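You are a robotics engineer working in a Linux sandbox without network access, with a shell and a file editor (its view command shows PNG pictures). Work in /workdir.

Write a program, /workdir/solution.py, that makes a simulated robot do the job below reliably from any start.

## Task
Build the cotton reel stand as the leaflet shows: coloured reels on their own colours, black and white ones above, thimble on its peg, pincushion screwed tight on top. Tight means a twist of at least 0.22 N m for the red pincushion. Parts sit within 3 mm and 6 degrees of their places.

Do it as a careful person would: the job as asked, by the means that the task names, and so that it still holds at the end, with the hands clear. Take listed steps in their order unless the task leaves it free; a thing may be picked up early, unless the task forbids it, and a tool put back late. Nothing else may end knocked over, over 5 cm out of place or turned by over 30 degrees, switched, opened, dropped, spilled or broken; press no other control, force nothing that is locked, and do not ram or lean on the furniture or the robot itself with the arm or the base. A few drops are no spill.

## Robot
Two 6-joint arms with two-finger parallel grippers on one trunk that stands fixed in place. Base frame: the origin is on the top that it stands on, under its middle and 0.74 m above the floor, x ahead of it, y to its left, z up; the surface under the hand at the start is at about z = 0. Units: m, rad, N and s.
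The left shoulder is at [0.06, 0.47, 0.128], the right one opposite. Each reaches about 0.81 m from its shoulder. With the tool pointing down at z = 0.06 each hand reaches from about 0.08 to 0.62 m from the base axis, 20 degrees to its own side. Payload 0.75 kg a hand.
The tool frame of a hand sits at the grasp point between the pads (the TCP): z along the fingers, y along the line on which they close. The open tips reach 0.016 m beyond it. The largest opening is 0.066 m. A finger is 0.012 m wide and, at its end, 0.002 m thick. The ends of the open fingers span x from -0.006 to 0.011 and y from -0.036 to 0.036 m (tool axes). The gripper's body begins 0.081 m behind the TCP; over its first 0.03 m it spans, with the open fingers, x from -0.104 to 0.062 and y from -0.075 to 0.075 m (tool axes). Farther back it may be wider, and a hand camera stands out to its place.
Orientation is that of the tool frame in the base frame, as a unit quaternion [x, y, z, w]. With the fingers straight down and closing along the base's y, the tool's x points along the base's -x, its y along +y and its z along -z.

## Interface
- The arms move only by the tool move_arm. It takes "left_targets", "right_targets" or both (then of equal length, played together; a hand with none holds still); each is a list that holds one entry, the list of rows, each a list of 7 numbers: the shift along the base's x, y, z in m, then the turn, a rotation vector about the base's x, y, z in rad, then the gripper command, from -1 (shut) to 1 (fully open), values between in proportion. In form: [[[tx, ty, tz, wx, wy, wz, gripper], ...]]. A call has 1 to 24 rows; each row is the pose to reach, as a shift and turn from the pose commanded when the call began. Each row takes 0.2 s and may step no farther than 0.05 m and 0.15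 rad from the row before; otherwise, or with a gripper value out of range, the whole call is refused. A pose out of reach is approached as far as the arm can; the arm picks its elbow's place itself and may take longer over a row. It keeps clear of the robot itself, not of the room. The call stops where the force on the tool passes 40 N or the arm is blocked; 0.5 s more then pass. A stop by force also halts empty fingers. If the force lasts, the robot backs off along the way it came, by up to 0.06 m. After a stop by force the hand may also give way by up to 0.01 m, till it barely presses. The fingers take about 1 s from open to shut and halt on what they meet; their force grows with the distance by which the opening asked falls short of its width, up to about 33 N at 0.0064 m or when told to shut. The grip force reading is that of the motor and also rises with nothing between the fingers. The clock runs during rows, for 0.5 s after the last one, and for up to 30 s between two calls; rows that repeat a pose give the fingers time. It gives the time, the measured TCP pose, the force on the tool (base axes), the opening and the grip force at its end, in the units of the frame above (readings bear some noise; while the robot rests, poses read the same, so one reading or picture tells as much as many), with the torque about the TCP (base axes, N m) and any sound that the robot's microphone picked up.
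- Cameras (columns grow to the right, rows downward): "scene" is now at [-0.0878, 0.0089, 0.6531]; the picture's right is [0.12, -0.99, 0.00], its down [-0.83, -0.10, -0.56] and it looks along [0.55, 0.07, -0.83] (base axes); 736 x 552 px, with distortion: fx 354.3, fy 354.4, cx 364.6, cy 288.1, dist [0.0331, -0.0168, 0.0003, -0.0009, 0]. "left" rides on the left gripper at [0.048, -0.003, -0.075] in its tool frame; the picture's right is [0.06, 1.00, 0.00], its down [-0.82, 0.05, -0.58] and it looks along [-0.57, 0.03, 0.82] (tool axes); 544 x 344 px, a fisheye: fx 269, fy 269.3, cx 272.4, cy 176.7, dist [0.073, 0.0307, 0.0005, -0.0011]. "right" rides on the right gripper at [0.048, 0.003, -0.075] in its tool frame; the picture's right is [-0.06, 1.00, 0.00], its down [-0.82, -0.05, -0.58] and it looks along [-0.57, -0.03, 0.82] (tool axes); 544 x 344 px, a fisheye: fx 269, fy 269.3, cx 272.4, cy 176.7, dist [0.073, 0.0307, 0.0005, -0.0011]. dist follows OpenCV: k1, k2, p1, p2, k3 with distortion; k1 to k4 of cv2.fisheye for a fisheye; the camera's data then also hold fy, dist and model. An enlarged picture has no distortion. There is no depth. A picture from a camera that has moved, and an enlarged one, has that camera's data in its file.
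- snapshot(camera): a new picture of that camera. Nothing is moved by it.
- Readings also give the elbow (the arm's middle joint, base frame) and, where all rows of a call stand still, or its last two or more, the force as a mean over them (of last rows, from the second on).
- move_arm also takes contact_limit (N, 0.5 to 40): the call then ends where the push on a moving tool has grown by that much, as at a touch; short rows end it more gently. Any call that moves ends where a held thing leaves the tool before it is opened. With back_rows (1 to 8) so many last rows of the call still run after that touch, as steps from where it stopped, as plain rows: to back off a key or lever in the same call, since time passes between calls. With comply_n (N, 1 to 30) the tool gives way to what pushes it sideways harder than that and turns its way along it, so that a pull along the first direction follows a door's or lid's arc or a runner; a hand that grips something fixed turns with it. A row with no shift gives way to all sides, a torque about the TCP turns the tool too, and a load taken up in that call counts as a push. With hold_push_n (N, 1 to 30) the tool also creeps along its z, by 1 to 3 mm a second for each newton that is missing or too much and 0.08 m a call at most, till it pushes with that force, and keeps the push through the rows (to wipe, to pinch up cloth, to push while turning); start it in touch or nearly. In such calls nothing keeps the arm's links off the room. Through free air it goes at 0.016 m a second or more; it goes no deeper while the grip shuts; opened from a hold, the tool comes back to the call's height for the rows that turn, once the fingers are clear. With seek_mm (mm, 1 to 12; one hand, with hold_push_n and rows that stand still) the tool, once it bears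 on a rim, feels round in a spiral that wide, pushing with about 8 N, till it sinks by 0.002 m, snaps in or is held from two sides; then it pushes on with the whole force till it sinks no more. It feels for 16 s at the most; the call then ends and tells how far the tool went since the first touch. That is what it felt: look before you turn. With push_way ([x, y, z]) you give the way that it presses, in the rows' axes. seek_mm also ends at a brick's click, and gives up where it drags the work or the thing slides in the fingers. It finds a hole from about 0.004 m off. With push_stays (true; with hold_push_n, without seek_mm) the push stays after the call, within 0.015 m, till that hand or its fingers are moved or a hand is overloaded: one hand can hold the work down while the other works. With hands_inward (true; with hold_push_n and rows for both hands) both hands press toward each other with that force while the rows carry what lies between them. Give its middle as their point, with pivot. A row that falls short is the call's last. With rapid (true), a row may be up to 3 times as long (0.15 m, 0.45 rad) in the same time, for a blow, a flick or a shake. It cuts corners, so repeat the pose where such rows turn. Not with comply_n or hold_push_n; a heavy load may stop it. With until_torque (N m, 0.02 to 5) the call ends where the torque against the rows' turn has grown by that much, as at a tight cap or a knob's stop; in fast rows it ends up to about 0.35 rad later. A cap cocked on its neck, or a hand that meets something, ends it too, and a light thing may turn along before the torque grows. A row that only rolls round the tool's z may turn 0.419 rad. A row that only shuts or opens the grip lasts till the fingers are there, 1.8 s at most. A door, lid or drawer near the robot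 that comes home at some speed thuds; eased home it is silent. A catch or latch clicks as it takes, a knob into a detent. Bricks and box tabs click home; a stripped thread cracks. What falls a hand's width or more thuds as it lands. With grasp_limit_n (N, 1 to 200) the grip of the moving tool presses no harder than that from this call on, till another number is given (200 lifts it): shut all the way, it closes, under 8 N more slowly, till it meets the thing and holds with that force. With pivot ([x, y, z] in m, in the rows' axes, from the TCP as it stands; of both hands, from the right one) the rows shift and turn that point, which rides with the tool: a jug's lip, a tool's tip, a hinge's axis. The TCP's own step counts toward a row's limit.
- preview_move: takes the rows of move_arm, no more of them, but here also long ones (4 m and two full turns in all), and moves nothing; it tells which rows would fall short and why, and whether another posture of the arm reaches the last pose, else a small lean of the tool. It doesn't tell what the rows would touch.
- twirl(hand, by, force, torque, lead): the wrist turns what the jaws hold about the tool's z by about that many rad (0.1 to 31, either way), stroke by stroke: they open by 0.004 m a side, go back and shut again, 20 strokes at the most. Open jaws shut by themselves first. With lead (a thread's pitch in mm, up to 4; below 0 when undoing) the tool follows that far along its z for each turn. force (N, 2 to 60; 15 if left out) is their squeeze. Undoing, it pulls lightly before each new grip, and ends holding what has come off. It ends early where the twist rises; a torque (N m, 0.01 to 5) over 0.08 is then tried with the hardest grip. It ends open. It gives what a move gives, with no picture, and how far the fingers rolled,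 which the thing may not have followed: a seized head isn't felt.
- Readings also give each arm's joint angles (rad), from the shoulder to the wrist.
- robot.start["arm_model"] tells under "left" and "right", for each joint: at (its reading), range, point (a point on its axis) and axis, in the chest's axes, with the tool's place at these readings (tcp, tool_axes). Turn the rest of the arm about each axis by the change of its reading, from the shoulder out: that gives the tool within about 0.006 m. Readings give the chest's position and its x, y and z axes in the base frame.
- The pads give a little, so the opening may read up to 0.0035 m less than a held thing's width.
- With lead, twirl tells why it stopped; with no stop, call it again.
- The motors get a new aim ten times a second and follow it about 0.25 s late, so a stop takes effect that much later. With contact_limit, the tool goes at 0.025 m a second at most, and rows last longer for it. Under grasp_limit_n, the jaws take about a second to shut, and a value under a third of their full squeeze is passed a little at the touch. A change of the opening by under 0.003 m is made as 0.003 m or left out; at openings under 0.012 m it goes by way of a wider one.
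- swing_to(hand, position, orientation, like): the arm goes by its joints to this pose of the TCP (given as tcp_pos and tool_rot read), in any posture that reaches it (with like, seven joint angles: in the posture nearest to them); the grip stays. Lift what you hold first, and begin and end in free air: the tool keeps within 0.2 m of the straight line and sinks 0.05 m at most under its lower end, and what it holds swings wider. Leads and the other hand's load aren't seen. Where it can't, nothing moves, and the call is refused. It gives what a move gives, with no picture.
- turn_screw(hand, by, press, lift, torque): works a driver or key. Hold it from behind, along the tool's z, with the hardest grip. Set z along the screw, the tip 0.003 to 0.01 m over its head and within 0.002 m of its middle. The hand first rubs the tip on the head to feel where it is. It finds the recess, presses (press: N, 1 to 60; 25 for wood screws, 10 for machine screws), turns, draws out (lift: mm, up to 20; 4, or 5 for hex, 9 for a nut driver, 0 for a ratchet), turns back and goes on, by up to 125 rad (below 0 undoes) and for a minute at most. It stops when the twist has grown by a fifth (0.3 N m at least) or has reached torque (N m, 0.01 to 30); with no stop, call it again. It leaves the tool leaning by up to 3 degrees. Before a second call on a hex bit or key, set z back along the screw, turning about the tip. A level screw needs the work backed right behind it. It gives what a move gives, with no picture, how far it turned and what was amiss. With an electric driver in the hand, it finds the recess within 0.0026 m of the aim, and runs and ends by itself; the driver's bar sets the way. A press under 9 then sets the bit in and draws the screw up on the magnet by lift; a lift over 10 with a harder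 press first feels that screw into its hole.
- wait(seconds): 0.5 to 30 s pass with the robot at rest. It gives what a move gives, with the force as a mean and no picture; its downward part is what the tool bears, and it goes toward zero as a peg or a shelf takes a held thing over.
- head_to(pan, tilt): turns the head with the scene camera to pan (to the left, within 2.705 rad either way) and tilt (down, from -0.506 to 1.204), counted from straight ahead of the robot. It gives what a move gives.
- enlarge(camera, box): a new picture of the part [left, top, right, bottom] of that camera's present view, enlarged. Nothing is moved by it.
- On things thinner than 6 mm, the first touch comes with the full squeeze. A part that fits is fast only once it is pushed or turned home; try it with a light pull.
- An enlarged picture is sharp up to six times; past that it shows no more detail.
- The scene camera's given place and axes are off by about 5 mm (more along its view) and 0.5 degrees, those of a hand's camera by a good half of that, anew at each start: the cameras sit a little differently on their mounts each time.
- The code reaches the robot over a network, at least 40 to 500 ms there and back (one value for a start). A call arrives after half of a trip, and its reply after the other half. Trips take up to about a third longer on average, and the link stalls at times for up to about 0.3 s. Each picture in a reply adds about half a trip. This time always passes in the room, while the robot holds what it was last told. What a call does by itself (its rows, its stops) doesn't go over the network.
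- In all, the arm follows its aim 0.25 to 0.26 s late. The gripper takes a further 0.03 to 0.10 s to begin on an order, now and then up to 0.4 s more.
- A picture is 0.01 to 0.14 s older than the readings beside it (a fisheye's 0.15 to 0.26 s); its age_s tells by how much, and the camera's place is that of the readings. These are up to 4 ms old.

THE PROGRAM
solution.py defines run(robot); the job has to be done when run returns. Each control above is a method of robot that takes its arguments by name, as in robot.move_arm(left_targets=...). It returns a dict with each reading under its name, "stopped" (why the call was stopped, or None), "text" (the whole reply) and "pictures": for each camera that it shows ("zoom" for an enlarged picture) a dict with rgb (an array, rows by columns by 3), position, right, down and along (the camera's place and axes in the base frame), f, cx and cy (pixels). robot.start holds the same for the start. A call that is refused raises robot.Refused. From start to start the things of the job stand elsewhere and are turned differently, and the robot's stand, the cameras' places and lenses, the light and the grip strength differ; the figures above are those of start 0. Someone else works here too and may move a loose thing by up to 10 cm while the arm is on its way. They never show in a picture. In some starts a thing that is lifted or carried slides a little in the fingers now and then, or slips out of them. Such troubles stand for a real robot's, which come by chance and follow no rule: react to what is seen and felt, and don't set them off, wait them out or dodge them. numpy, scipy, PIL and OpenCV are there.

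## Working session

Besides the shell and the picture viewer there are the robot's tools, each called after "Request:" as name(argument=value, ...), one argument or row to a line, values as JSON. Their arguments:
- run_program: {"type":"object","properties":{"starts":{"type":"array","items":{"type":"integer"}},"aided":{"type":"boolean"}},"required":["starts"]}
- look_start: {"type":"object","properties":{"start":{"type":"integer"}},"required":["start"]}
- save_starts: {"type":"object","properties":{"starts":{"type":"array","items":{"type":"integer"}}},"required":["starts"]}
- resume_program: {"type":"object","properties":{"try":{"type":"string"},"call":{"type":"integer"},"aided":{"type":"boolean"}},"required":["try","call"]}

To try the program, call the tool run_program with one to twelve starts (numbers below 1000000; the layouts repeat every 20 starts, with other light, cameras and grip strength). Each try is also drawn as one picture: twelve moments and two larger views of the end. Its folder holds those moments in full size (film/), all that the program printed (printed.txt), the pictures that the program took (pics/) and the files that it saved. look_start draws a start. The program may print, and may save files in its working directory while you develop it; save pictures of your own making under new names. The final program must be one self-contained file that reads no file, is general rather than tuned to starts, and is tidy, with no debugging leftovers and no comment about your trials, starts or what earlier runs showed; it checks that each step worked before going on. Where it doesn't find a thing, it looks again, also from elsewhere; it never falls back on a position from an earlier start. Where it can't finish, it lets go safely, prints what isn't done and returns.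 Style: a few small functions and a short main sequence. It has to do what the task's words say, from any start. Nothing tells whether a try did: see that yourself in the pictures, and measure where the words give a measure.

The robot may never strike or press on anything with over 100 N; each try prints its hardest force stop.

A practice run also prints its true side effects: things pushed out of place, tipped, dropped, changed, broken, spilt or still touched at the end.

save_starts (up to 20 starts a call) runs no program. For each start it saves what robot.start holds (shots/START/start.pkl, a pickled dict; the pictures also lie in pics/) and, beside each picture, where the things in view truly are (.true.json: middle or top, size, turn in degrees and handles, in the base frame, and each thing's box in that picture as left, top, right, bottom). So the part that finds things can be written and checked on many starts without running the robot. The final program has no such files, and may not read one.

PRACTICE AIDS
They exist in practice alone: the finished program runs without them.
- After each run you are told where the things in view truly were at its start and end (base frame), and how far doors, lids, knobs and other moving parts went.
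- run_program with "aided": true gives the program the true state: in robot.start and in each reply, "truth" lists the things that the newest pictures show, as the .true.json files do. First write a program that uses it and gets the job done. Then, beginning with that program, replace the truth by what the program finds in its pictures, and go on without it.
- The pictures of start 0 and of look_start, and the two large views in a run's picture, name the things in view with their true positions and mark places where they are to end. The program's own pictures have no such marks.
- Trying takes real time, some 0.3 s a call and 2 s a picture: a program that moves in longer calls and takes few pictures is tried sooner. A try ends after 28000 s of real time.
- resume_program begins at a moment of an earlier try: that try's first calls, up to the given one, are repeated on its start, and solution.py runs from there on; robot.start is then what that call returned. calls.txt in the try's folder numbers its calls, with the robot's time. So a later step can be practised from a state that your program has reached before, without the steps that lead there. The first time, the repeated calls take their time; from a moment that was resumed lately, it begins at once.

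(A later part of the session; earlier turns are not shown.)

Request:
run_program(
  starts=[3,0,10,11,12,13,14,15,16,17,18,19],
)

```text
start 3: the program ran to its end; ended at 491 s after 270 calls; force stops 0; side effects: none; picture: runs/013_start3/film.png
truly, at the start (base frame, m): reel stand foot middle [0.306, 0.0, 0.087], turned -90.0 degrees; red cotton reel middle [0.281, 0.175, 0.021], turned -171.0 degrees; orange cotton reel middle [0.364, -0.142, 0.021], turned -3.0 degrees; yellow cotton reel middle [0.422, 0.317, 0.021], turned 108.0 degrees; green cotton reel middle [0.312, 0.374, 0.021], turned -179.0 degrees; teal cotton reel middle [0.462, -0.118, 0.021], turned -52.0 degrees; blue cotton reel middle [0.131, -0.072, 0.021], turned 144.0 degrees; purple cotton reel middle [0.237, 0.403, 0.021], turned 77.0 degrees; pink cotton reel middle [0.107, 0.165, 0.021], turned -46.0 degrees; white cotton reel middle [0.478, 0.103, 0.021], turned -116.0 degrees; black cotton reel middle [0.196, 0.131, 0.021], turned 95.0 degrees; white cotton reel middle [0.107, 0.223, 0.021], turned -172.0 degrees; black cotton reel middle [0.111, 0.328, 0.021], turned 24.0 degrees; silver thimble middle [0.383, 0.164, 0.012], turned 108.0 degrees; long turned pillar middle [0.465, -0.317, 0.034], turned 87.0 degrees; round tier middle [0.182, -0.312, 0.02], turned -94.0 degrees
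truly, at the end (base frame, m): reel stand foot middle [0.305, 0.0, 0.087], turned -90.0 degrees; red cotton reel middle [0.281, 0.175, 0.021], turned -171.0 degrees; orange cotton reel middle [0.364, -0.142, 0.021], turned -3.0 degrees; yellow cotton reel middle [0.324, -0.074, 0.043], turned 142.0 degrees; green cotton reel middle [0.377, -0.053, 0.043], turned -133.0 degrees; teal cotton reel middle [0.399, 0.0, 0.043], turned -3.0 degrees; blue cotton reel middle [0.377, 0.052, 0.043], turned 175.0 degrees; purple cotton reel middle [0.182, 0.393, 0.021], turned 77.0 degrees; pink cotton reel middle [0.107, 0.165, 0.021], turned -46.0 degrees; white cotton reel middle [0.478, 0.103, 0.021], turned -116.0 degrees; black cotton reel middle [0.196, 0.131, 0.021], turned 95.0 degrees; white cotton reel middle [0.107, 0.223, 0.021], turned -172.0 degrees; black cotton reel middle [0.111, 0.328, 0.021], turned 24.0 degrees; silver thimble middle [0.206, -0.001, 0.034], turned 78.0 degrees; long turned pillar middle [0.324, 0.0, 0.056], turned 133.0 degrees; round tier middle [0.182, -0.312, 0.02], turned -94.0 degrees
the purple reel is not where it was

start 0: the program ran to its end; ended at 1067 s after 640 calls; force stops 0; side effects: reel cushion is still touched; picture: runs/013_start0/film.png
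truly, at the start (base frame, m): reel stand foot middle [0.391, 0.033, 0.087], turned -102.0 degrees; red cotton reel middle [0.508, 0.268, 0.021], turned 13.0 degrees; orange cotton reel middle [0.145, -0.08, 0.021], turned -51.0 degrees; yellow cotton reel middle [0.291, 0.26, 0.021], turned -156.0 degrees; green cotton reel middle [0.289, 0.413, 0.021], turned -131.0 degrees; teal cotton reel middle [0.358, -0.214, 0.021], turned -87.0 degrees; blue cotton reel middle [0.463, 0.389, 0.021], turned 77.0 degrees; purple cotton reel middle [0.366, 0.406, 0.021], turned -116.0 degrees; pink cotton reel middle [0.202, 0.334, 0.021], turned -28.0 degrees; white cotton reel middle [0.407, -0.233, 0.021], turned -88.0 degrees; black cotton reel middle [0.371, 0.342, 0.021], turned -131.0 degrees; white cotton reel middle [0.149, 0.254, 0.021], turned -8.0 degrees; black cotton reel middle [0.626, 0.316, 0.021], turned 108.0 degrees; silver thimble middle [0.457, 0.258, 0.012], turned 74.0 degrees; long turned pillar middle [0.466, -0.192, 0.034], turned -172.0 degrees; round tier middle [0.159, -0.286, 0.02], turned -8.0 degrees
truly, at the end (base frame, m): reel stand foot middle [0.39, 0.028, 0.087], turned -104.0 degrees; red cotton reel middle [0.336, 0.042, 0.043], turned -9.0 degrees; orange cotton reel middle [0.345, -0.015, 0.043], turned -81.0 degrees; yellow cotton reel middle [0.391, -0.049, 0.043], turned -122.0 degrees; green cotton reel middle [0.447, -0.04, 0.043], turned 150.0 degrees; teal cotton reel middle [0.48, 0.007, 0.043], turned -67.0 degrees; blue cotton reel middle [0.472, 0.061, 0.043], turned 18.0 degrees; purple cotton reel middle [0.427, 0.095, 0.043], turned -148.0 degrees; pink cotton reel middle [0.371, 0.087, 0.043], turned -27.0 degrees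; white cotton reel middle [0.377, 0.005, 0.121], turned -69.0 degrees; black cotton reel middle [0.427, -0.008, 0.121], turned -168.0 degrees; white cotton reel middle [0.441, 0.042, 0.121], turned -62.0 degrees; black cotton reel middle [0.39, 0.056, 0.121], turned 95.0 degrees; silver thimble middle [0.292, 0.052, 0.034], turned 46.0 degrees; long turned pillar middle [0.409, 0.023, 0.056], turned -169.0 degrees; round tier middle [0.409, 0.024, 0.11], turned 76.0 degrees

start 10: the program ran to its end; ended at 886 s after 537 calls; force stops 0; side effects: reel cushion is still touched; picture: runs/013_start10/film.png
truly, at the start (base frame, m): reel stand foot middle [0.306, -0.1, 0.087], turned -90.0 degrees; red cotton reel middle [0.292, 0.071, 0.021], turned -29.0 degrees; orange cotton reel middle [0.394, -0.531, 0.021], turned 97.0 degrees; yellow cotton reel middle [0.087, 0.095, 0.021], turned 31.0 degrees; green cotton reel middle [0.44, 0.042, 0.021], turned -71.0 degrees; teal cotton reel middle [0.336, -0.307, 0.021], turned -122.0 degrees; blue cotton reel middle [0.469, -0.048, 0.021], turned 176.0 degrees; purple cotton reel middle [0.294, 0.16, 0.021], turned -78.0 degrees; pink cotton reel middle [0.556, 0.17, 0.021], turned 117.0 degrees; white cotton reel middle [0.452, -0.338, 0.021], turned -116.0 degrees; black cotton reel middle [0.296, 0.329, 0.021], turned -172.0 degrees; white cotton reel middle [0.474, 0.128, 0.021], turned -121.0 degrees; black cotton reel middle [0.513, 0.285, 0.021], turned -111.0 degrees; silver thimble middle [0.382, 0.294, 0.012], turned 160.0 degrees; long turned pillar middle [0.466, -0.222, 0.034], turned 103.0 degrees; round tier middle [0.251, -0.439, 0.02], turned 5.0 degrees
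truly, at the end (base frame, m): reel stand foot middle [0.305, -0.1, 0.087], turned -90.0 degrees; red cotton reel middle [0.25, -0.1, 0.043], turned -29.0 degrees; orange cotton reel middle [0.272, -0.153, 0.043], turned 168.0 degrees; yellow cotton reel middle [0.324, -0.174, 0.043], turned -43.0 degrees; green cotton reel middle [0.377, -0.152, 0.043], turned -86.0 degrees; teal cotton reel middle [0.399, -0.1, 0.043], turned -43.0 degrees; blue cotton reel middle [0.377, -0.047, 0.043], turned 160.0 degrees; purple cotton reel middle [0.325, -0.025, 0.043], turned -94.0 degrees; pink cotton reel middle [0.272, -0.047, 0.043], turned 84.0 degrees; white cotton reel middle [0.348, -0.071, 0.121], turned -61.0 degrees; black cotton reel middle [0.296, -0.077, 0.121], turned 162.0 degrees; white cotton reel middle [0.301, -0.129, 0.121], turned -173.0 degrees; black cotton reel middle [0.354, -0.123, 0.121], turned -161.0 degrees; silver thimble middle [0.204, -0.1, 0.034], turned 120.0 degrees; long turned pillar middle [0.325, -0.1, 0.056], turned 133.0 degrees; round tier middle [0.325, -0.1, 0.11], turned 95.0 degrees

start 11: the program ran to its end; ended at 800 s after 447 calls; force stops 0; side effects: reel cushion is still touched; picture: runs/013_start11/film.png
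truly, at the start (base frame, m): reel stand foot middle [0.296, -0.093, 0.087], turned -98.0 degrees; red cotton reel middle [0.306, 0.066, 0.021], turned 163.0 degrees; orange cotton reel middle [0.221, -0.359, 0.021], turned 99.0 degrees; yellow cotton reel middle [0.446, 0.101, 0.021], turned -120.0 degrees; green cotton reel middle [0.156, 0.129, 0.021], turned 177.0 degrees; teal cotton reel middle [0.389, -0.447, 0.021], turned 82.0 degrees; blue cotton reel middle [0.422, 0.166, 0.021], turned 22.0 degrees; purple cotton reel middle [0.476, -0.028, 0.021], turned 49.0 degrees; pink cotton reel middle [0.116, 0.214, 0.021], turned -64.0 degrees; white cotton reel middle [0.104, -0.08, 0.021], turned -76.0 degrees; black cotton reel middle [0.195, 0.06, 0.021], turned 12.0 degrees; white cotton reel middle [0.491, 0.161, 0.021], turned -126.0 degrees; black cotton reel middle [0.269, 0.188, 0.021], turned 31.0 degrees; silver thimble middle [0.46, -0.202, 0.012], turned 88.0 degrees; long turned pillar middle [0.457, -0.417, 0.034], turned 149.0 degrees; round tier middle [0.262, -0.485, 0.02], turned 87.0 degrees
truly, at the end (base frame, m): reel stand foot middle [0.296, -0.093, 0.087], turned -98.0 degrees; red cotton reel middle [0.243, -0.084, 0.043], turned 146.0 degrees; orange cotton reel middle [0.256, -0.14, 0.043], turned 122.0 degrees; yellow cotton reel middle [0.305, -0.169, 0.043], turned -127.0 degrees; green cotton reel middle [0.36, -0.155, 0.043], turned 139.0 degrees; blue cotton reel middle [0.374, -0.051, 0.043], turned -17.0 degrees; purple cotton reel middle [0.326, -0.022, 0.043], turned 41.0 degrees; pink cotton reel middle [0.27, -0.037, 0.043], turned -67.0 degrees; white cotton reel middle [0.342, -0.071, 0.121], turned -106.0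 degrees; black cotton reel middle [0.341, -0.122, 0.121], turned 48.0 degrees; white cotton reel middle [0.288, -0.121, 0.121], turned -174.0 degrees; black cotton reel middle [0.29, -0.067, 0.121], turned 11.0 degrees; silver thimble middle [0.197, -0.078, 0.034], turned 126.0 degrees; long turned pillar middle [0.316, -0.096, 0.056], turned -167.0 degrees; round tier middle [0.315, -0.095, 0.11], turned 178.0 degrees; short turned pillar middle [0.316, -0.095, 0.134], turned -71.0 degrees

start 12: the program ran to its end; ended at 559 s after 319 calls; force stops 0; side effects: none; picture: runs/013_start12/film.png
truly, at the start (base frame, m): reel stand foot middle [0.359, -0.05, 0.087], turned -91.0 degrees; red cotton reel middle [0.193, -0.031, 0.021], turned 106.0 degrees; orange cotton reel middle [0.217, -0.324, 0.021], turned 169.0 degrees; yellow cotton reel middle [0.128, -0.053, 0.021], turned -11.0 degrees; green cotton reel middle [0.449, 0.298, 0.021], turned -85.0 degrees; teal cotton reel middle [0.343, 0.105, 0.021], turned 51.0 degrees; blue cotton reel middle [0.519, 0.166, 0.021], turned -61.0 degrees; purple cotton reel middle [0.411, 0.085, 0.021], turned 175.0 degrees; pink cotton reel middle [0.249, 0.202, 0.021], turned -166.0 degrees; white cotton reel middle [0.502, -0.296, 0.021], turned 8.0 degrees; black cotton reel middle [0.124, 0.084, 0.021], turned 155.0 degrees; white cotton reel middle [0.333, 0.206, 0.021], turned -31.0 degrees; black cotton reel middle [0.507, 0.11, 0.021], turned 10.0 degrees; silver thimble middle [0.239, 0.131, 0.012], turned -67.0 degrees; long turned pillar middle [0.478, -0.191, 0.034], turned -129.0 degrees; round tier middle [0.369, -0.259, 0.02], turned 174.0 degrees
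truly, at the end (base frame, m): reel stand foot middle [0.359, -0.05, 0.087], turned -91.0 degrees; red cotton reel middle [0.196, -0.017, 0.015], turned 157.0 degrees; orange cotton reel middle [0.217, -0.324, 0.021], turned 169.0 degrees; yellow cotton reel middle [0.378, -0.124, 0.043], turned -28.0 degrees; green cotton reel middle [0.43, -0.102, 0.043], turned -123.0 degrees; teal cotton reel middle [0.452, -0.052, 0.043], turned 103.0 degrees; blue cotton reel middle [0.431, 0.001, 0.043], turned -94.0 degrees; purple cotton reel middle [0.379, 0.024, 0.043], turned 154.0 degrees; pink cotton reel middle [0.141, 0.014, 0.015], turned 160.0 degrees; white cotton reel middle [0.502, -0.296, 0.021], turned 8.0 degrees; black cotton reel middle [0.133, 0.086, 0.021], turned 156.0 degrees; white cotton reel middle [0.333, 0.206, 0.021], turned -31.0 degrees; black cotton reel middle [0.507, 0.11, 0.021], turned 10.0 degrees; silver thimble middle [0.258, -0.049, 0.034], turned -82.0 degrees; long turned pillar middle [0.378, -0.049, 0.056], turned -96.0 degrees; round tier middle [0.369, -0.259, 0.02], turned 174.0 degrees
the left arm was stopped: stopped in row 5 (left hand): the held thing left the tool; the commanded pose is now the measured one

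start 13: the program ran to its end; ended at 747 s after 478 calls; force stops 0; side effects: reel cushion is still touched; picture: runs/013_start13/film.png
truly, at the start (base frame, m): reel stand foot middle [0.217, -0.123, 0.087], turned 93.0 degrees; red cotton reel middle [0.25, 0.316, 0.021], turned 88.0 degrees; orange cotton reel middle [0.25, -0.305, 0.021], turned 14.0 degrees; yellow cotton reel middle [0.454, 0.176, 0.021], turned -140.0 degrees; green cotton reel middle [0.326, 0.19, 0.021], turned 141.0 degrees; teal cotton reel middle [0.143, -0.283, 0.021], turned -67.0 degrees; blue cotton reel middle [0.109, 0.187, 0.021], turned -46.0 degrees; purple cotton reel middle [0.213, 0.179, 0.021], turned 178.0 degrees; pink cotton reel middle [0.402, 0.002, 0.021], turned -163.0 degrees; white cotton reel middle [0.417, -0.276, 0.021], turned -146.0 degrees; black cotton reel middle [0.355, 0.276, 0.021], turned 82.0 degrees; white cotton reel middle [0.465, 0.1, 0.021], turned 5.0 degrees; black cotton reel middle [0.163, 0.1, 0.021], turned -111.0 degrees; silver thimble middle [0.511, 0.19, 0.012], turned -38.0 degrees; long turned pillar middle [0.511, -0.41, 0.034], turned 119.0 degrees; round tier middle [0.32, -0.443, 0.02], turned -134.0 degrees
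truly, at the end (base frame, m): reel stand foot middle [0.217, -0.122, 0.087], turned 93.0 degrees; red cotton reel middle [0.272, -0.118, 0.043], turned 57.0 degrees; orange cotton reel middle [0.248, -0.069, 0.043], turned 118.0 degrees; yellow cotton reel middle [0.193, -0.049, 0.043], turned 179.0 degrees; green cotton reel middle [0.142, -0.074, 0.043], turned 109.0 degrees; teal cotton reel middle [0.124, -0.129, 0.043], turned -64.0 degrees; blue cotton reel middle [0.148, -0.178, 0.043], turned -59.0 degrees; purple cotton reel middle [0.201, -0.197, 0.043], turned 169.0 degrees; pink cotton reel middle [0.253, -0.173, 0.043], turned -157.0 degrees; white cotton reel middle [0.172, -0.151, 0.121], turned -117.0 degrees; black cotton reel middle [0.225, -0.15, 0.121], turned 110.0 degrees; white cotton reel middle [0.223, -0.096, 0.121], turned -53.0 degrees; black cotton reel middle [0.17, -0.098, 0.121], turned -102.0 degrees; silver thimble middle [0.317, -0.116, 0.034], turned -86.0 degrees; round tier middle [0.198, -0.123, 0.11], turned -88.0 degrees; short turned pillar middle [0.198, -0.123, 0.134], turned 126.0 degrees

start 14: the program ran to its end; ended at 917 s after 460 calls; force stops 0; side effects: stand reel10 is still touched; picture: runs/013_start14/film.png
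truly, at the start (base frame, m): reel stand foot middle [0.306, -0.1, 0.087], turned -90.0 degrees; red cotton reel middle [0.205, 0.053, 0.021], turned -65.0 degrees; orange cotton reel middle [0.131, -0.035, 0.021], turned -90.0 degrees; yellow cotton reel middle [0.221, 0.254, 0.021], turned -113.0 degrees; green cotton reel middle [0.435, 0.053, 0.021], turned 52.0 degrees; teal cotton reel middle [0.35, -0.261, 0.021], turned 106.0 degrees; blue cotton reel middle [0.339, 0.073, 0.021], turned -41.0 degrees; purple cotton reel middle [0.469, -0.005, 0.021], turned 12.0 degrees; pink cotton reel middle [0.433, 0.292, 0.021], turned 169.0 degrees; white cotton reel middle [0.471, -0.114, 0.021], turned 51.0 degrees; black cotton reel middle [0.247, 0.189, 0.021], turned -152.0 degrees; white cotton reel middle [0.545, 0.175, 0.021], turned 86.0 degrees; black cotton reel middle [0.255, 0.12, 0.021], turned -123.0 degrees; silver thimble middle [0.409, 0.149, 0.012], turned -90.0 degrees; long turned pillar middle [0.454, -0.317, 0.034], turned 34.0 degrees; round tier middle [0.325, -0.377, 0.02], turned -169.0 degrees
truly, at the end (base frame, m): reel stand foot middle [0.305, -0.1, 0.087], turned -90.0 degrees; red cotton reel middle [0.25, -0.101, 0.043], turned -84.0 degrees; orange cotton reel middle [0.272, -0.152, 0.043], turned -105.0 degrees; yellow cotton reel middle [0.325, -0.173, 0.043], turned -161.0 degrees; green cotton reel middle [0.378, -0.152, 0.043], turned 42.0 degrees; teal cotton reel middle [0.399, -0.101, 0.043], turned -180.0 degrees; blue cotton reel middle [0.377, -0.047, 0.043], turned -41.0 degrees; purple cotton reel middle [0.325, -0.026, 0.043], turned -1.0 degrees; pink cotton reel middle [0.273, -0.048, 0.043], turned 140.0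 degrees; white cotton reel middle [0.352, -0.076, 0.121], turned 60.0 degrees; black cotton reel middle [0.299, -0.072, 0.121], turned -155.0 degrees; white cotton reel middle [0.15, 0.04, 0.047], turned 39.0 degrees; black cotton reel middle [0.351, -0.127, 0.121], turned -79.0 degrees; silver thimble middle [0.206, -0.101, 0.034], turned -120.0 degrees; long turned pillar middle [0.325, -0.1, 0.056], turned 79.0 degrees; round tier middle [0.325, -0.1, 0.11], turned -92.0 degrees
the white reel is not seen in the hand

start 15: the program ran to its end; ended at 733 s after 419 calls; force stops 0; side effects: stand reel11 is still touched; picture: runs/013_start15/film.png
truly, at the start (base frame, m): reel stand foot middle [0.308, -0.126, 0.087], turned -84.0 degrees; red cotton reel middle [0.366, 0.154, 0.021], turned 125.0 degrees; orange cotton reel middle [0.385, -0.278, 0.021], turned -179.0 degrees; yellow cotton reel middle [0.426, 0.062, 0.021], turned -80.0 degrees; green cotton reel middle [0.424, 0.261, 0.021], turned 70.0 degrees; teal cotton reel middle [0.25, -0.513, 0.021], turned -16.0 degrees; blue cotton reel middle [0.475, -0.187, 0.021], turned -59.0 degrees; purple cotton reel middle [0.515, 0.234, 0.021], turned -165.0 degrees; pink cotton reel middle [0.307, 0.115, 0.021], turned -28.0 degrees; white cotton reel middle [0.555, -0.355, 0.021], turned -99.0 degrees; black cotton reel middle [0.091, -0.028, 0.021], turned 28.0 degrees; white cotton reel middle [0.168, 0.123, 0.021], turned -139.0 degrees; black cotton reel middle [0.145, 0.18, 0.021], turned -89.0 degrees; silver thimble middle [0.471, -0.068, 0.012], turned -52.0 degrees; long turned pillar middle [0.353, -0.393, 0.034], turned 30.0 degrees; round tier middle [0.217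, -0.357, 0.02], turned 1.0 degrees
truly, at the end (base frame, m): reel stand foot middle [0.308, -0.126, 0.087], turned -84.0 degrees; red cotton reel middle [0.254, -0.133, 0.043], turned 107.0 degrees; orange cotton reel middle [0.281, -0.181, 0.043], turned -162.0 degrees; yellow cotton reel middle [0.335, -0.198, 0.043], turned -93.0 degrees; green cotton reel middle [0.385, -0.172, 0.043], turned 46.0 degrees; teal cotton reel middle [0.401, -0.117, 0.043], turned 109.0 degrees; blue cotton reel middle [0.374, -0.066, 0.043], turned -143.0 degrees; purple cotton reel middle [0.32, -0.05, 0.043], turned 167.0 degrees; pink cotton reel middle [0.27, -0.077, 0.043], turned -37.0 degrees; white cotton reel middle [0.555, -0.355, 0.021], turned -99.0 degrees; black cotton reel middle [0.358, -0.147, 0.121], turned 57.0 degrees; white cotton reel middle [0.349, -0.095, 0.121], turned 32.0 degrees; black cotton reel middle [0.153, -0.027, 0.049], turned -112.0 degrees; silver thimble middle [0.208, -0.136, 0.034], turned -33.0 degrees; long turned pillar middle [0.327, -0.123, 0.056], turned 62.0 degrees; round tier middle [0.328, -0.124, 0.11], turned 99.0 degrees
the black reel is not seen in the hand

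start 16: the program ran to its end; ended at 887 s after 484 calls; force stops 0; side effects: reel cushion is still touched; picture: runs/013_start16/film.png
truly, at the start (base frame, m): reel stand foot middle [0.339, -0.057, 0.087], turned -87.0 degrees; red cotton reel middle [0.535, 0.177, 0.021], turned 90.0 degrees; orange cotton reel middle [0.498, -0.404, 0.021], turned -63.0 degrees; yellow cotton reel middle [0.36, 0.23, 0.021], turned -112.0 degrees; green cotton reel middle [0.584, 0.266, 0.021], turned 51.0 degrees; teal cotton reel middle [0.37, -0.232, 0.021], turned 19.0 degrees; blue cotton reel middle [0.118, 0.001, 0.021], turned 107.0 degrees; purple cotton reel middle [0.13, 0.172, 0.021], turned 119.0 degrees; pink cotton reel middle [0.358, 0.176, 0.021], turned 97.0 degrees; white cotton reel middle [0.166, -0.154, 0.021], turned 61.0 degrees; black cotton reel middle [0.282, 0.374, 0.021], turned 164.0 degrees; white cotton reel middle [0.459, 0.158, 0.021], turned -66.0 degrees; black cotton reel middle [0.516, -0.032, 0.021], turned 102.0 degrees; silver thimble middle [0.513, -0.188, 0.012], turned -32.0 degrees; long turned pillar middle [0.515, 0.024, 0.034], turned 152.0 degrees; round tier middle [0.242, -0.33, 0.02], turned 144.0 degrees
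truly, at the end (base frame, m): reel stand foot middle [0.338, -0.057, 0.087], turned -87.0 degrees; red cotton reel middle [0.284, -0.061, 0.043], turned 38.0 degrees; orange cotton reel middle [0.308, -0.111, 0.043], turned -24.0 degrees; yellow cotton reel middle [0.362, -0.13, 0.043], turned -175.0 degrees; green cotton reel middle [0.414, -0.106, 0.043], turned 12.0 degrees; teal cotton reel middle [0.431, -0.051, 0.043], turned 105.0 degrees; blue cotton reel middle [0.407, 0.0, 0.043], turned 125.0 degrees; purple cotton reel middle [0.354, 0.018, 0.043], turned 135.0 degrees; pink cotton reel middle [0.302, -0.006, 0.043], turned 86.0 degrees; white cotton reel middle [0.382, -0.029, 0.121], turned 53.0 degrees; black cotton reel middle [0.33, -0.03, 0.121], turned 123.0 degrees; white cotton reel middle [0.332, -0.084, 0.121], turned -132.0 degrees; black cotton reel middle [0.386, -0.081, 0.121], turned 164.0 degrees; silver thimble middle [0.238, -0.061, 0.034], turned 4.0 degrees; long turned pillar middle [0.357, -0.056, 0.056], turned 138.0 degrees; round tier middle [0.358, -0.056, 0.11], turned -177.0 degrees

start 17: the program ran to its end; ended at 906 s after 481 calls; force stops 0; side effects: reel cushion is still touched; picture: runs/013_start17/film.png
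truly, at the start (base frame, m): reel stand foot middle [0.304, -0.037, 0.087], turned -98.0 degrees; red cotton reel middle [0.103, 0.09, 0.021], turned -58.0 degrees; orange cotton reel middle [0.36, -0.196, 0.021], turned -176.0 degrees; yellow cotton reel middle [0.136, 0.235, 0.021], turned -116.0 degrees; green cotton reel middle [0.453, 0.139, 0.021], turned 168.0 degrees; teal cotton reel middle [0.244, -0.237, 0.021], turned 37.0 degrees; blue cotton reel middle [0.241, 0.332, 0.021], turned 50.0 degrees; purple cotton reel middle [0.518, 0.215, 0.021], turned -75.0 degrees; pink cotton reel middle [0.501, 0.279, 0.021], turned 17.0 degrees; white cotton reel middle [0.505, -0.008, 0.021], turned -10.0 degrees; black cotton reel middle [0.245, 0.201, 0.021], turned -163.0 degrees; white cotton reel middle [0.306, 0.393, 0.021], turned -81.0 degrees; black cotton reel middle [0.403, 0.343, 0.021], turned -137.0 degrees; silver thimble middle [0.513, 0.076, 0.012], turned -11.0 degrees; long turned pillar middle [0.551, -0.345, 0.034], turned -5.0 degrees; round tier middle [0.307, -0.403, 0.02], turned -123.0 degrees
truly, at the end (base frame, m): reel stand foot middle [0.303, -0.037, 0.087], turned -98.0 degrees; red cotton reel middle [0.249, -0.029, 0.043], turned -96.0 degrees; orange cotton reel middle [0.263, -0.085, 0.043], turned -169.0 degrees; yellow cotton reel middle [0.311, -0.113, 0.043], turned -141.0 degrees; green cotton reel middle [0.366, -0.099, 0.043], turned -110.0 degrees; blue cotton reel middle [0.382, 0.005, 0.043], turned 29.0 degrees; purple cotton reel middle [0.333, 0.033, 0.043], turned -97.0 degrees; pink cotton reel middle [0.278, 0.02, 0.043], turned -23.0 degrees; white cotton reel middle [0.294, -0.062, 0.121], turned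 -5.0 degrees; black cotton reel middle [0.345, -0.069, 0.121], turned -158.0 degrees; white cotton reel middle [0.353, -0.018, 0.121], turned 172.0 degrees; black cotton reel middle [0.301, -0.009, 0.121], turned -160.0 degrees; silver thimble middle [0.204, -0.022, 0.034], turned -24.0 degrees; long turned pillar middle [0.323, -0.039, 0.056], turned 24.0 degrees; round tier middle [0.323, -0.04, 0.11], turned -8.0 degrees; short turned pillar middle [0.323, -0.04, 0.134], turned 6.0 degrees

start 18: the program ran to its end; ended at 136 s after 105 calls; force stops 1, the hardest at 57 N; side effects: none; picture: runs/013_start18/film.png
truly, at the start (base frame, m): reel stand foot middle [0.363, -0.066, 0.087], turned 91.0 degrees; red cotton reel middle [0.311, 0.131, 0.021], turned 93.0 degrees; orange cotton reel middle [0.199, -0.124, 0.021], turned 173.0 degrees; yellow cotton reel middle [0.292, 0.076, 0.021], turned -54.0 degrees; green cotton reel middle [0.437, 0.093, 0.021], turned 34.0 degrees; teal cotton reel middle [0.222, -0.245, 0.021], turned -162.0 degrees; blue cotton reel middle [0.259, 0.163, 0.021], turned 23.0 degrees; purple cotton reel middle [0.507, 0.138, 0.021], turned -153.0 degrees; pink cotton reel middle [0.572, 0.226, 0.021], turned -104.0 degrees; white cotton reel middle [0.49, -0.384, 0.021], turned 159.0 degrees; black cotton reel middle [0.116, -0.005, 0.021], turned 177.0 degrees; white cotton reel middle [0.534, 0.035, 0.021], turned -72.0 degrees; black cotton reel middle [0.177, 0.132, 0.021], turned 118.0 degrees; silver thimble middle [0.25, 0.372, 0.012], turned 154.0 degrees; long turned pillar middle [0.092, -0.255, 0.034], turned -128.0 degrees; round tier middle [0.353, -0.275, 0.02], turned -21.0 degrees
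truly, at the end (base frame, m): reel stand foot middle [0.363, -0.066, 0.087], turned 91.0 degrees; red cotton reel middle [0.311, 0.131, 0.021], turned 93.0 degrees; orange cotton reel middle [0.199, -0.124, 0.021], turned 173.0 degrees; yellow cotton reel middle [0.292, 0.076, 0.021], turned -54.0 degrees; green cotton reel middle [0.437, 0.093, 0.021], turned 34.0 degrees; teal cotton reel middle [0.222, -0.245, 0.021], turned -162.0 degrees; blue cotton reel middle [0.259, 0.163, 0.021], turned 23.0 degrees; purple cotton reel middle [0.507, 0.138, 0.021], turned -153.0 degrees; pink cotton reel middle [0.572, 0.226, 0.021], turned -104.0 degrees; white cotton reel middle [0.49, -0.384, 0.021], turned 159.0 degrees; black cotton reel middle [0.116, -0.005, 0.021], turned 177.0 degrees; white cotton reel middle [0.534, 0.035, 0.021], turned -72.0 degrees; black cotton reel middle [0.177, 0.132, 0.021], turned 118.0 degrees; silver thimble middle [0.246, 0.372, 0.012], turned 145.0 degrees; long turned pillar middle [0.092, -0.255, 0.034], turned -128.0 degrees; round tier middle [0.353, -0.275, 0.02], turned -21.0 degrees
the left arm was stopped: stopped in row 7 (left hand): the force on the tool passed its limit at 57 N (the readings are from after the stop); the commanded pose is now the measured one

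start 19: the program ran to its end; ended at 761 s after 484 calls; force stops 0; side effects: stand reel9 is still touched; picture: runs/013_start19/film.png
truly, at the start (base frame, m): reel stand foot middle [0.259, 0.074, 0.087], turned -88.0 degrees; red cotton reel middle [0.049, 0.138, 0.021], turned 72.0 degrees; orange cotton reel middle [0.092, -0.023, 0.021], turned -34.0 degrees; yellow cotton reel middle [0.415, 0.22, 0.021], turned -161.0 degrees; green cotton reel middle [0.414, 0.114, 0.021], turned -96.0 degrees; teal cotton reel middle [0.415, -0.227, 0.021], turned 175.0 degrees; blue cotton reel middle [0.424, -0.03, 0.021], turned -74.0 degrees; purple cotton reel middle [0.232, 0.327, 0.021], turned 156.0 degrees; pink cotton reel middle [0.251, 0.423, 0.021], turned -89.0 degrees; white cotton reel middle [0.368, -0.2, 0.021], turned 90.0 degrees; black cotton reel middle [0.078, 0.227, 0.021], turned 116.0 degrees; white cotton reel middle [0.203, 0.255, 0.021], turned 94.0 degrees; black cotton reel middle [0.311, 0.291, 0.021], turned -42.0 degrees; silver thimble middle [0.15, 0.25, 0.012], turned 87.0 degrees; long turned pillar middle [0.397, -0.33, 0.034], turned 159.0 degrees; round tier middle [0.007, -0.162, 0.02], turned 82.0 degrees
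truly, at the end (base frame, m): reel stand foot middle [0.259, 0.074, 0.087], turned -88.0 degrees; red cotton reel middle [0.204, 0.072, 0.043], turned 88.0 degrees; orange cotton reel middle [0.228, 0.021, 0.043], turned -65.0 degrees; yellow cotton reel middle [0.28, 0.0, 0.043], turned -98.0 degrees; green cotton reel middle [0.332, 0.025, 0.043], turned 162.0 degrees; teal cotton reel middle [0.352, 0.078, 0.043], turned -162.0 degrees; blue cotton reel middle [0.328, 0.129, 0.043], turned -72.0 degrees; purple cotton reel middle [0.276, 0.149, 0.043], turned 145.0 degrees; pink cotton reel middle [0.224, 0.126, 0.043], turned -152.0 degrees; white cotton reel middle [0.368, -0.2, 0.021], turned 90.0 degrees; black cotton reel middle [0.306, 0.051, 0.121], turned 174.0 degrees; white cotton reel middle [0.203, 0.255, 0.021], turned 94.0 degrees; black cotton reel middle [0.311, 0.291, 0.021], turned -42.0 degrees; silver thimble middle [0.157, 0.07, 0.034], turned 90.0 degrees; round tier middle [0.278, 0.075, 0.11], turned 95.0 degrees; short turned pillar middle [0.279, 0.074, 0.134], turned 160.0 degrees
the black reel is not seen in the hand
```

```bash
cd /workdir; ls dev runs | head -80; wc -l dev/*.py solution.py
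```

```text
dev:
arm.py
base0.py
build.py
cal1.py
cal2.py
cal3.py
cal4.py
cal5.py
cal6.py
cal7.py
cal8.py
cell.py
dbg.py
devlog.py
ed.py
job.py
kin.py
layouts.pkl
mk_layouts.py
mk_layouts2.py
mock.py
mont.py
parts.py
plan.py
plot.py
st.py
survey.py
t_col.py
t_spots.py
t_sur.py
vis.py
x_collect.py
x_servo.py

runs:
002_start7
003_start7
004_start7
005_start7
006_start10
006_start3
006_start7
007_start0
007_start1
007_start2
007_start3
007_start4
007_start5
007_start6
007_start7
007_start8
007_start9
008_start3
009_start3
010_start3
011_start8
012_start0
012_start13
012_start3
012_start8
013_start0
013_start10
013_start11
013_start12
013_start13
013_start14
013_start15
013_start16
013_start17
013_start18
013_start19
013_start3
   147 dev/arm.py
    46 dev/base0.py
    17 dev/build.py
    57 dev/cal1.py
    21 dev/cal2.py
    16 dev/cal3.py
    35 dev/cal4.py
    27 dev/cal5.py
    33 dev/cal6.py
    68 dev/cal7.py
    22 dev/cal8.py
   159 dev/cell.py
    19 dev/dbg.py
    56 dev/devlog.py
     5 dev/ed.py
   234 dev/job.py
   102 dev/kin.py
    12 dev/mk_layouts.py
    21 dev/mk_layouts2.py
    68 dev/mock.py
    14 dev/mont.py
   185 dev/parts.py
   113 dev/plan.py
    12 dev/plot.py
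     7 dev/st.py
   149 dev/survey.py
    23 dev/t_col.py
    18 dev/t_spots.py
    20 dev/t_sur.py
   270 dev/vis.py
    17 dev/x_collect.py
    21 dev/x_servo.py
  1409 solution.py
  3423 total
```

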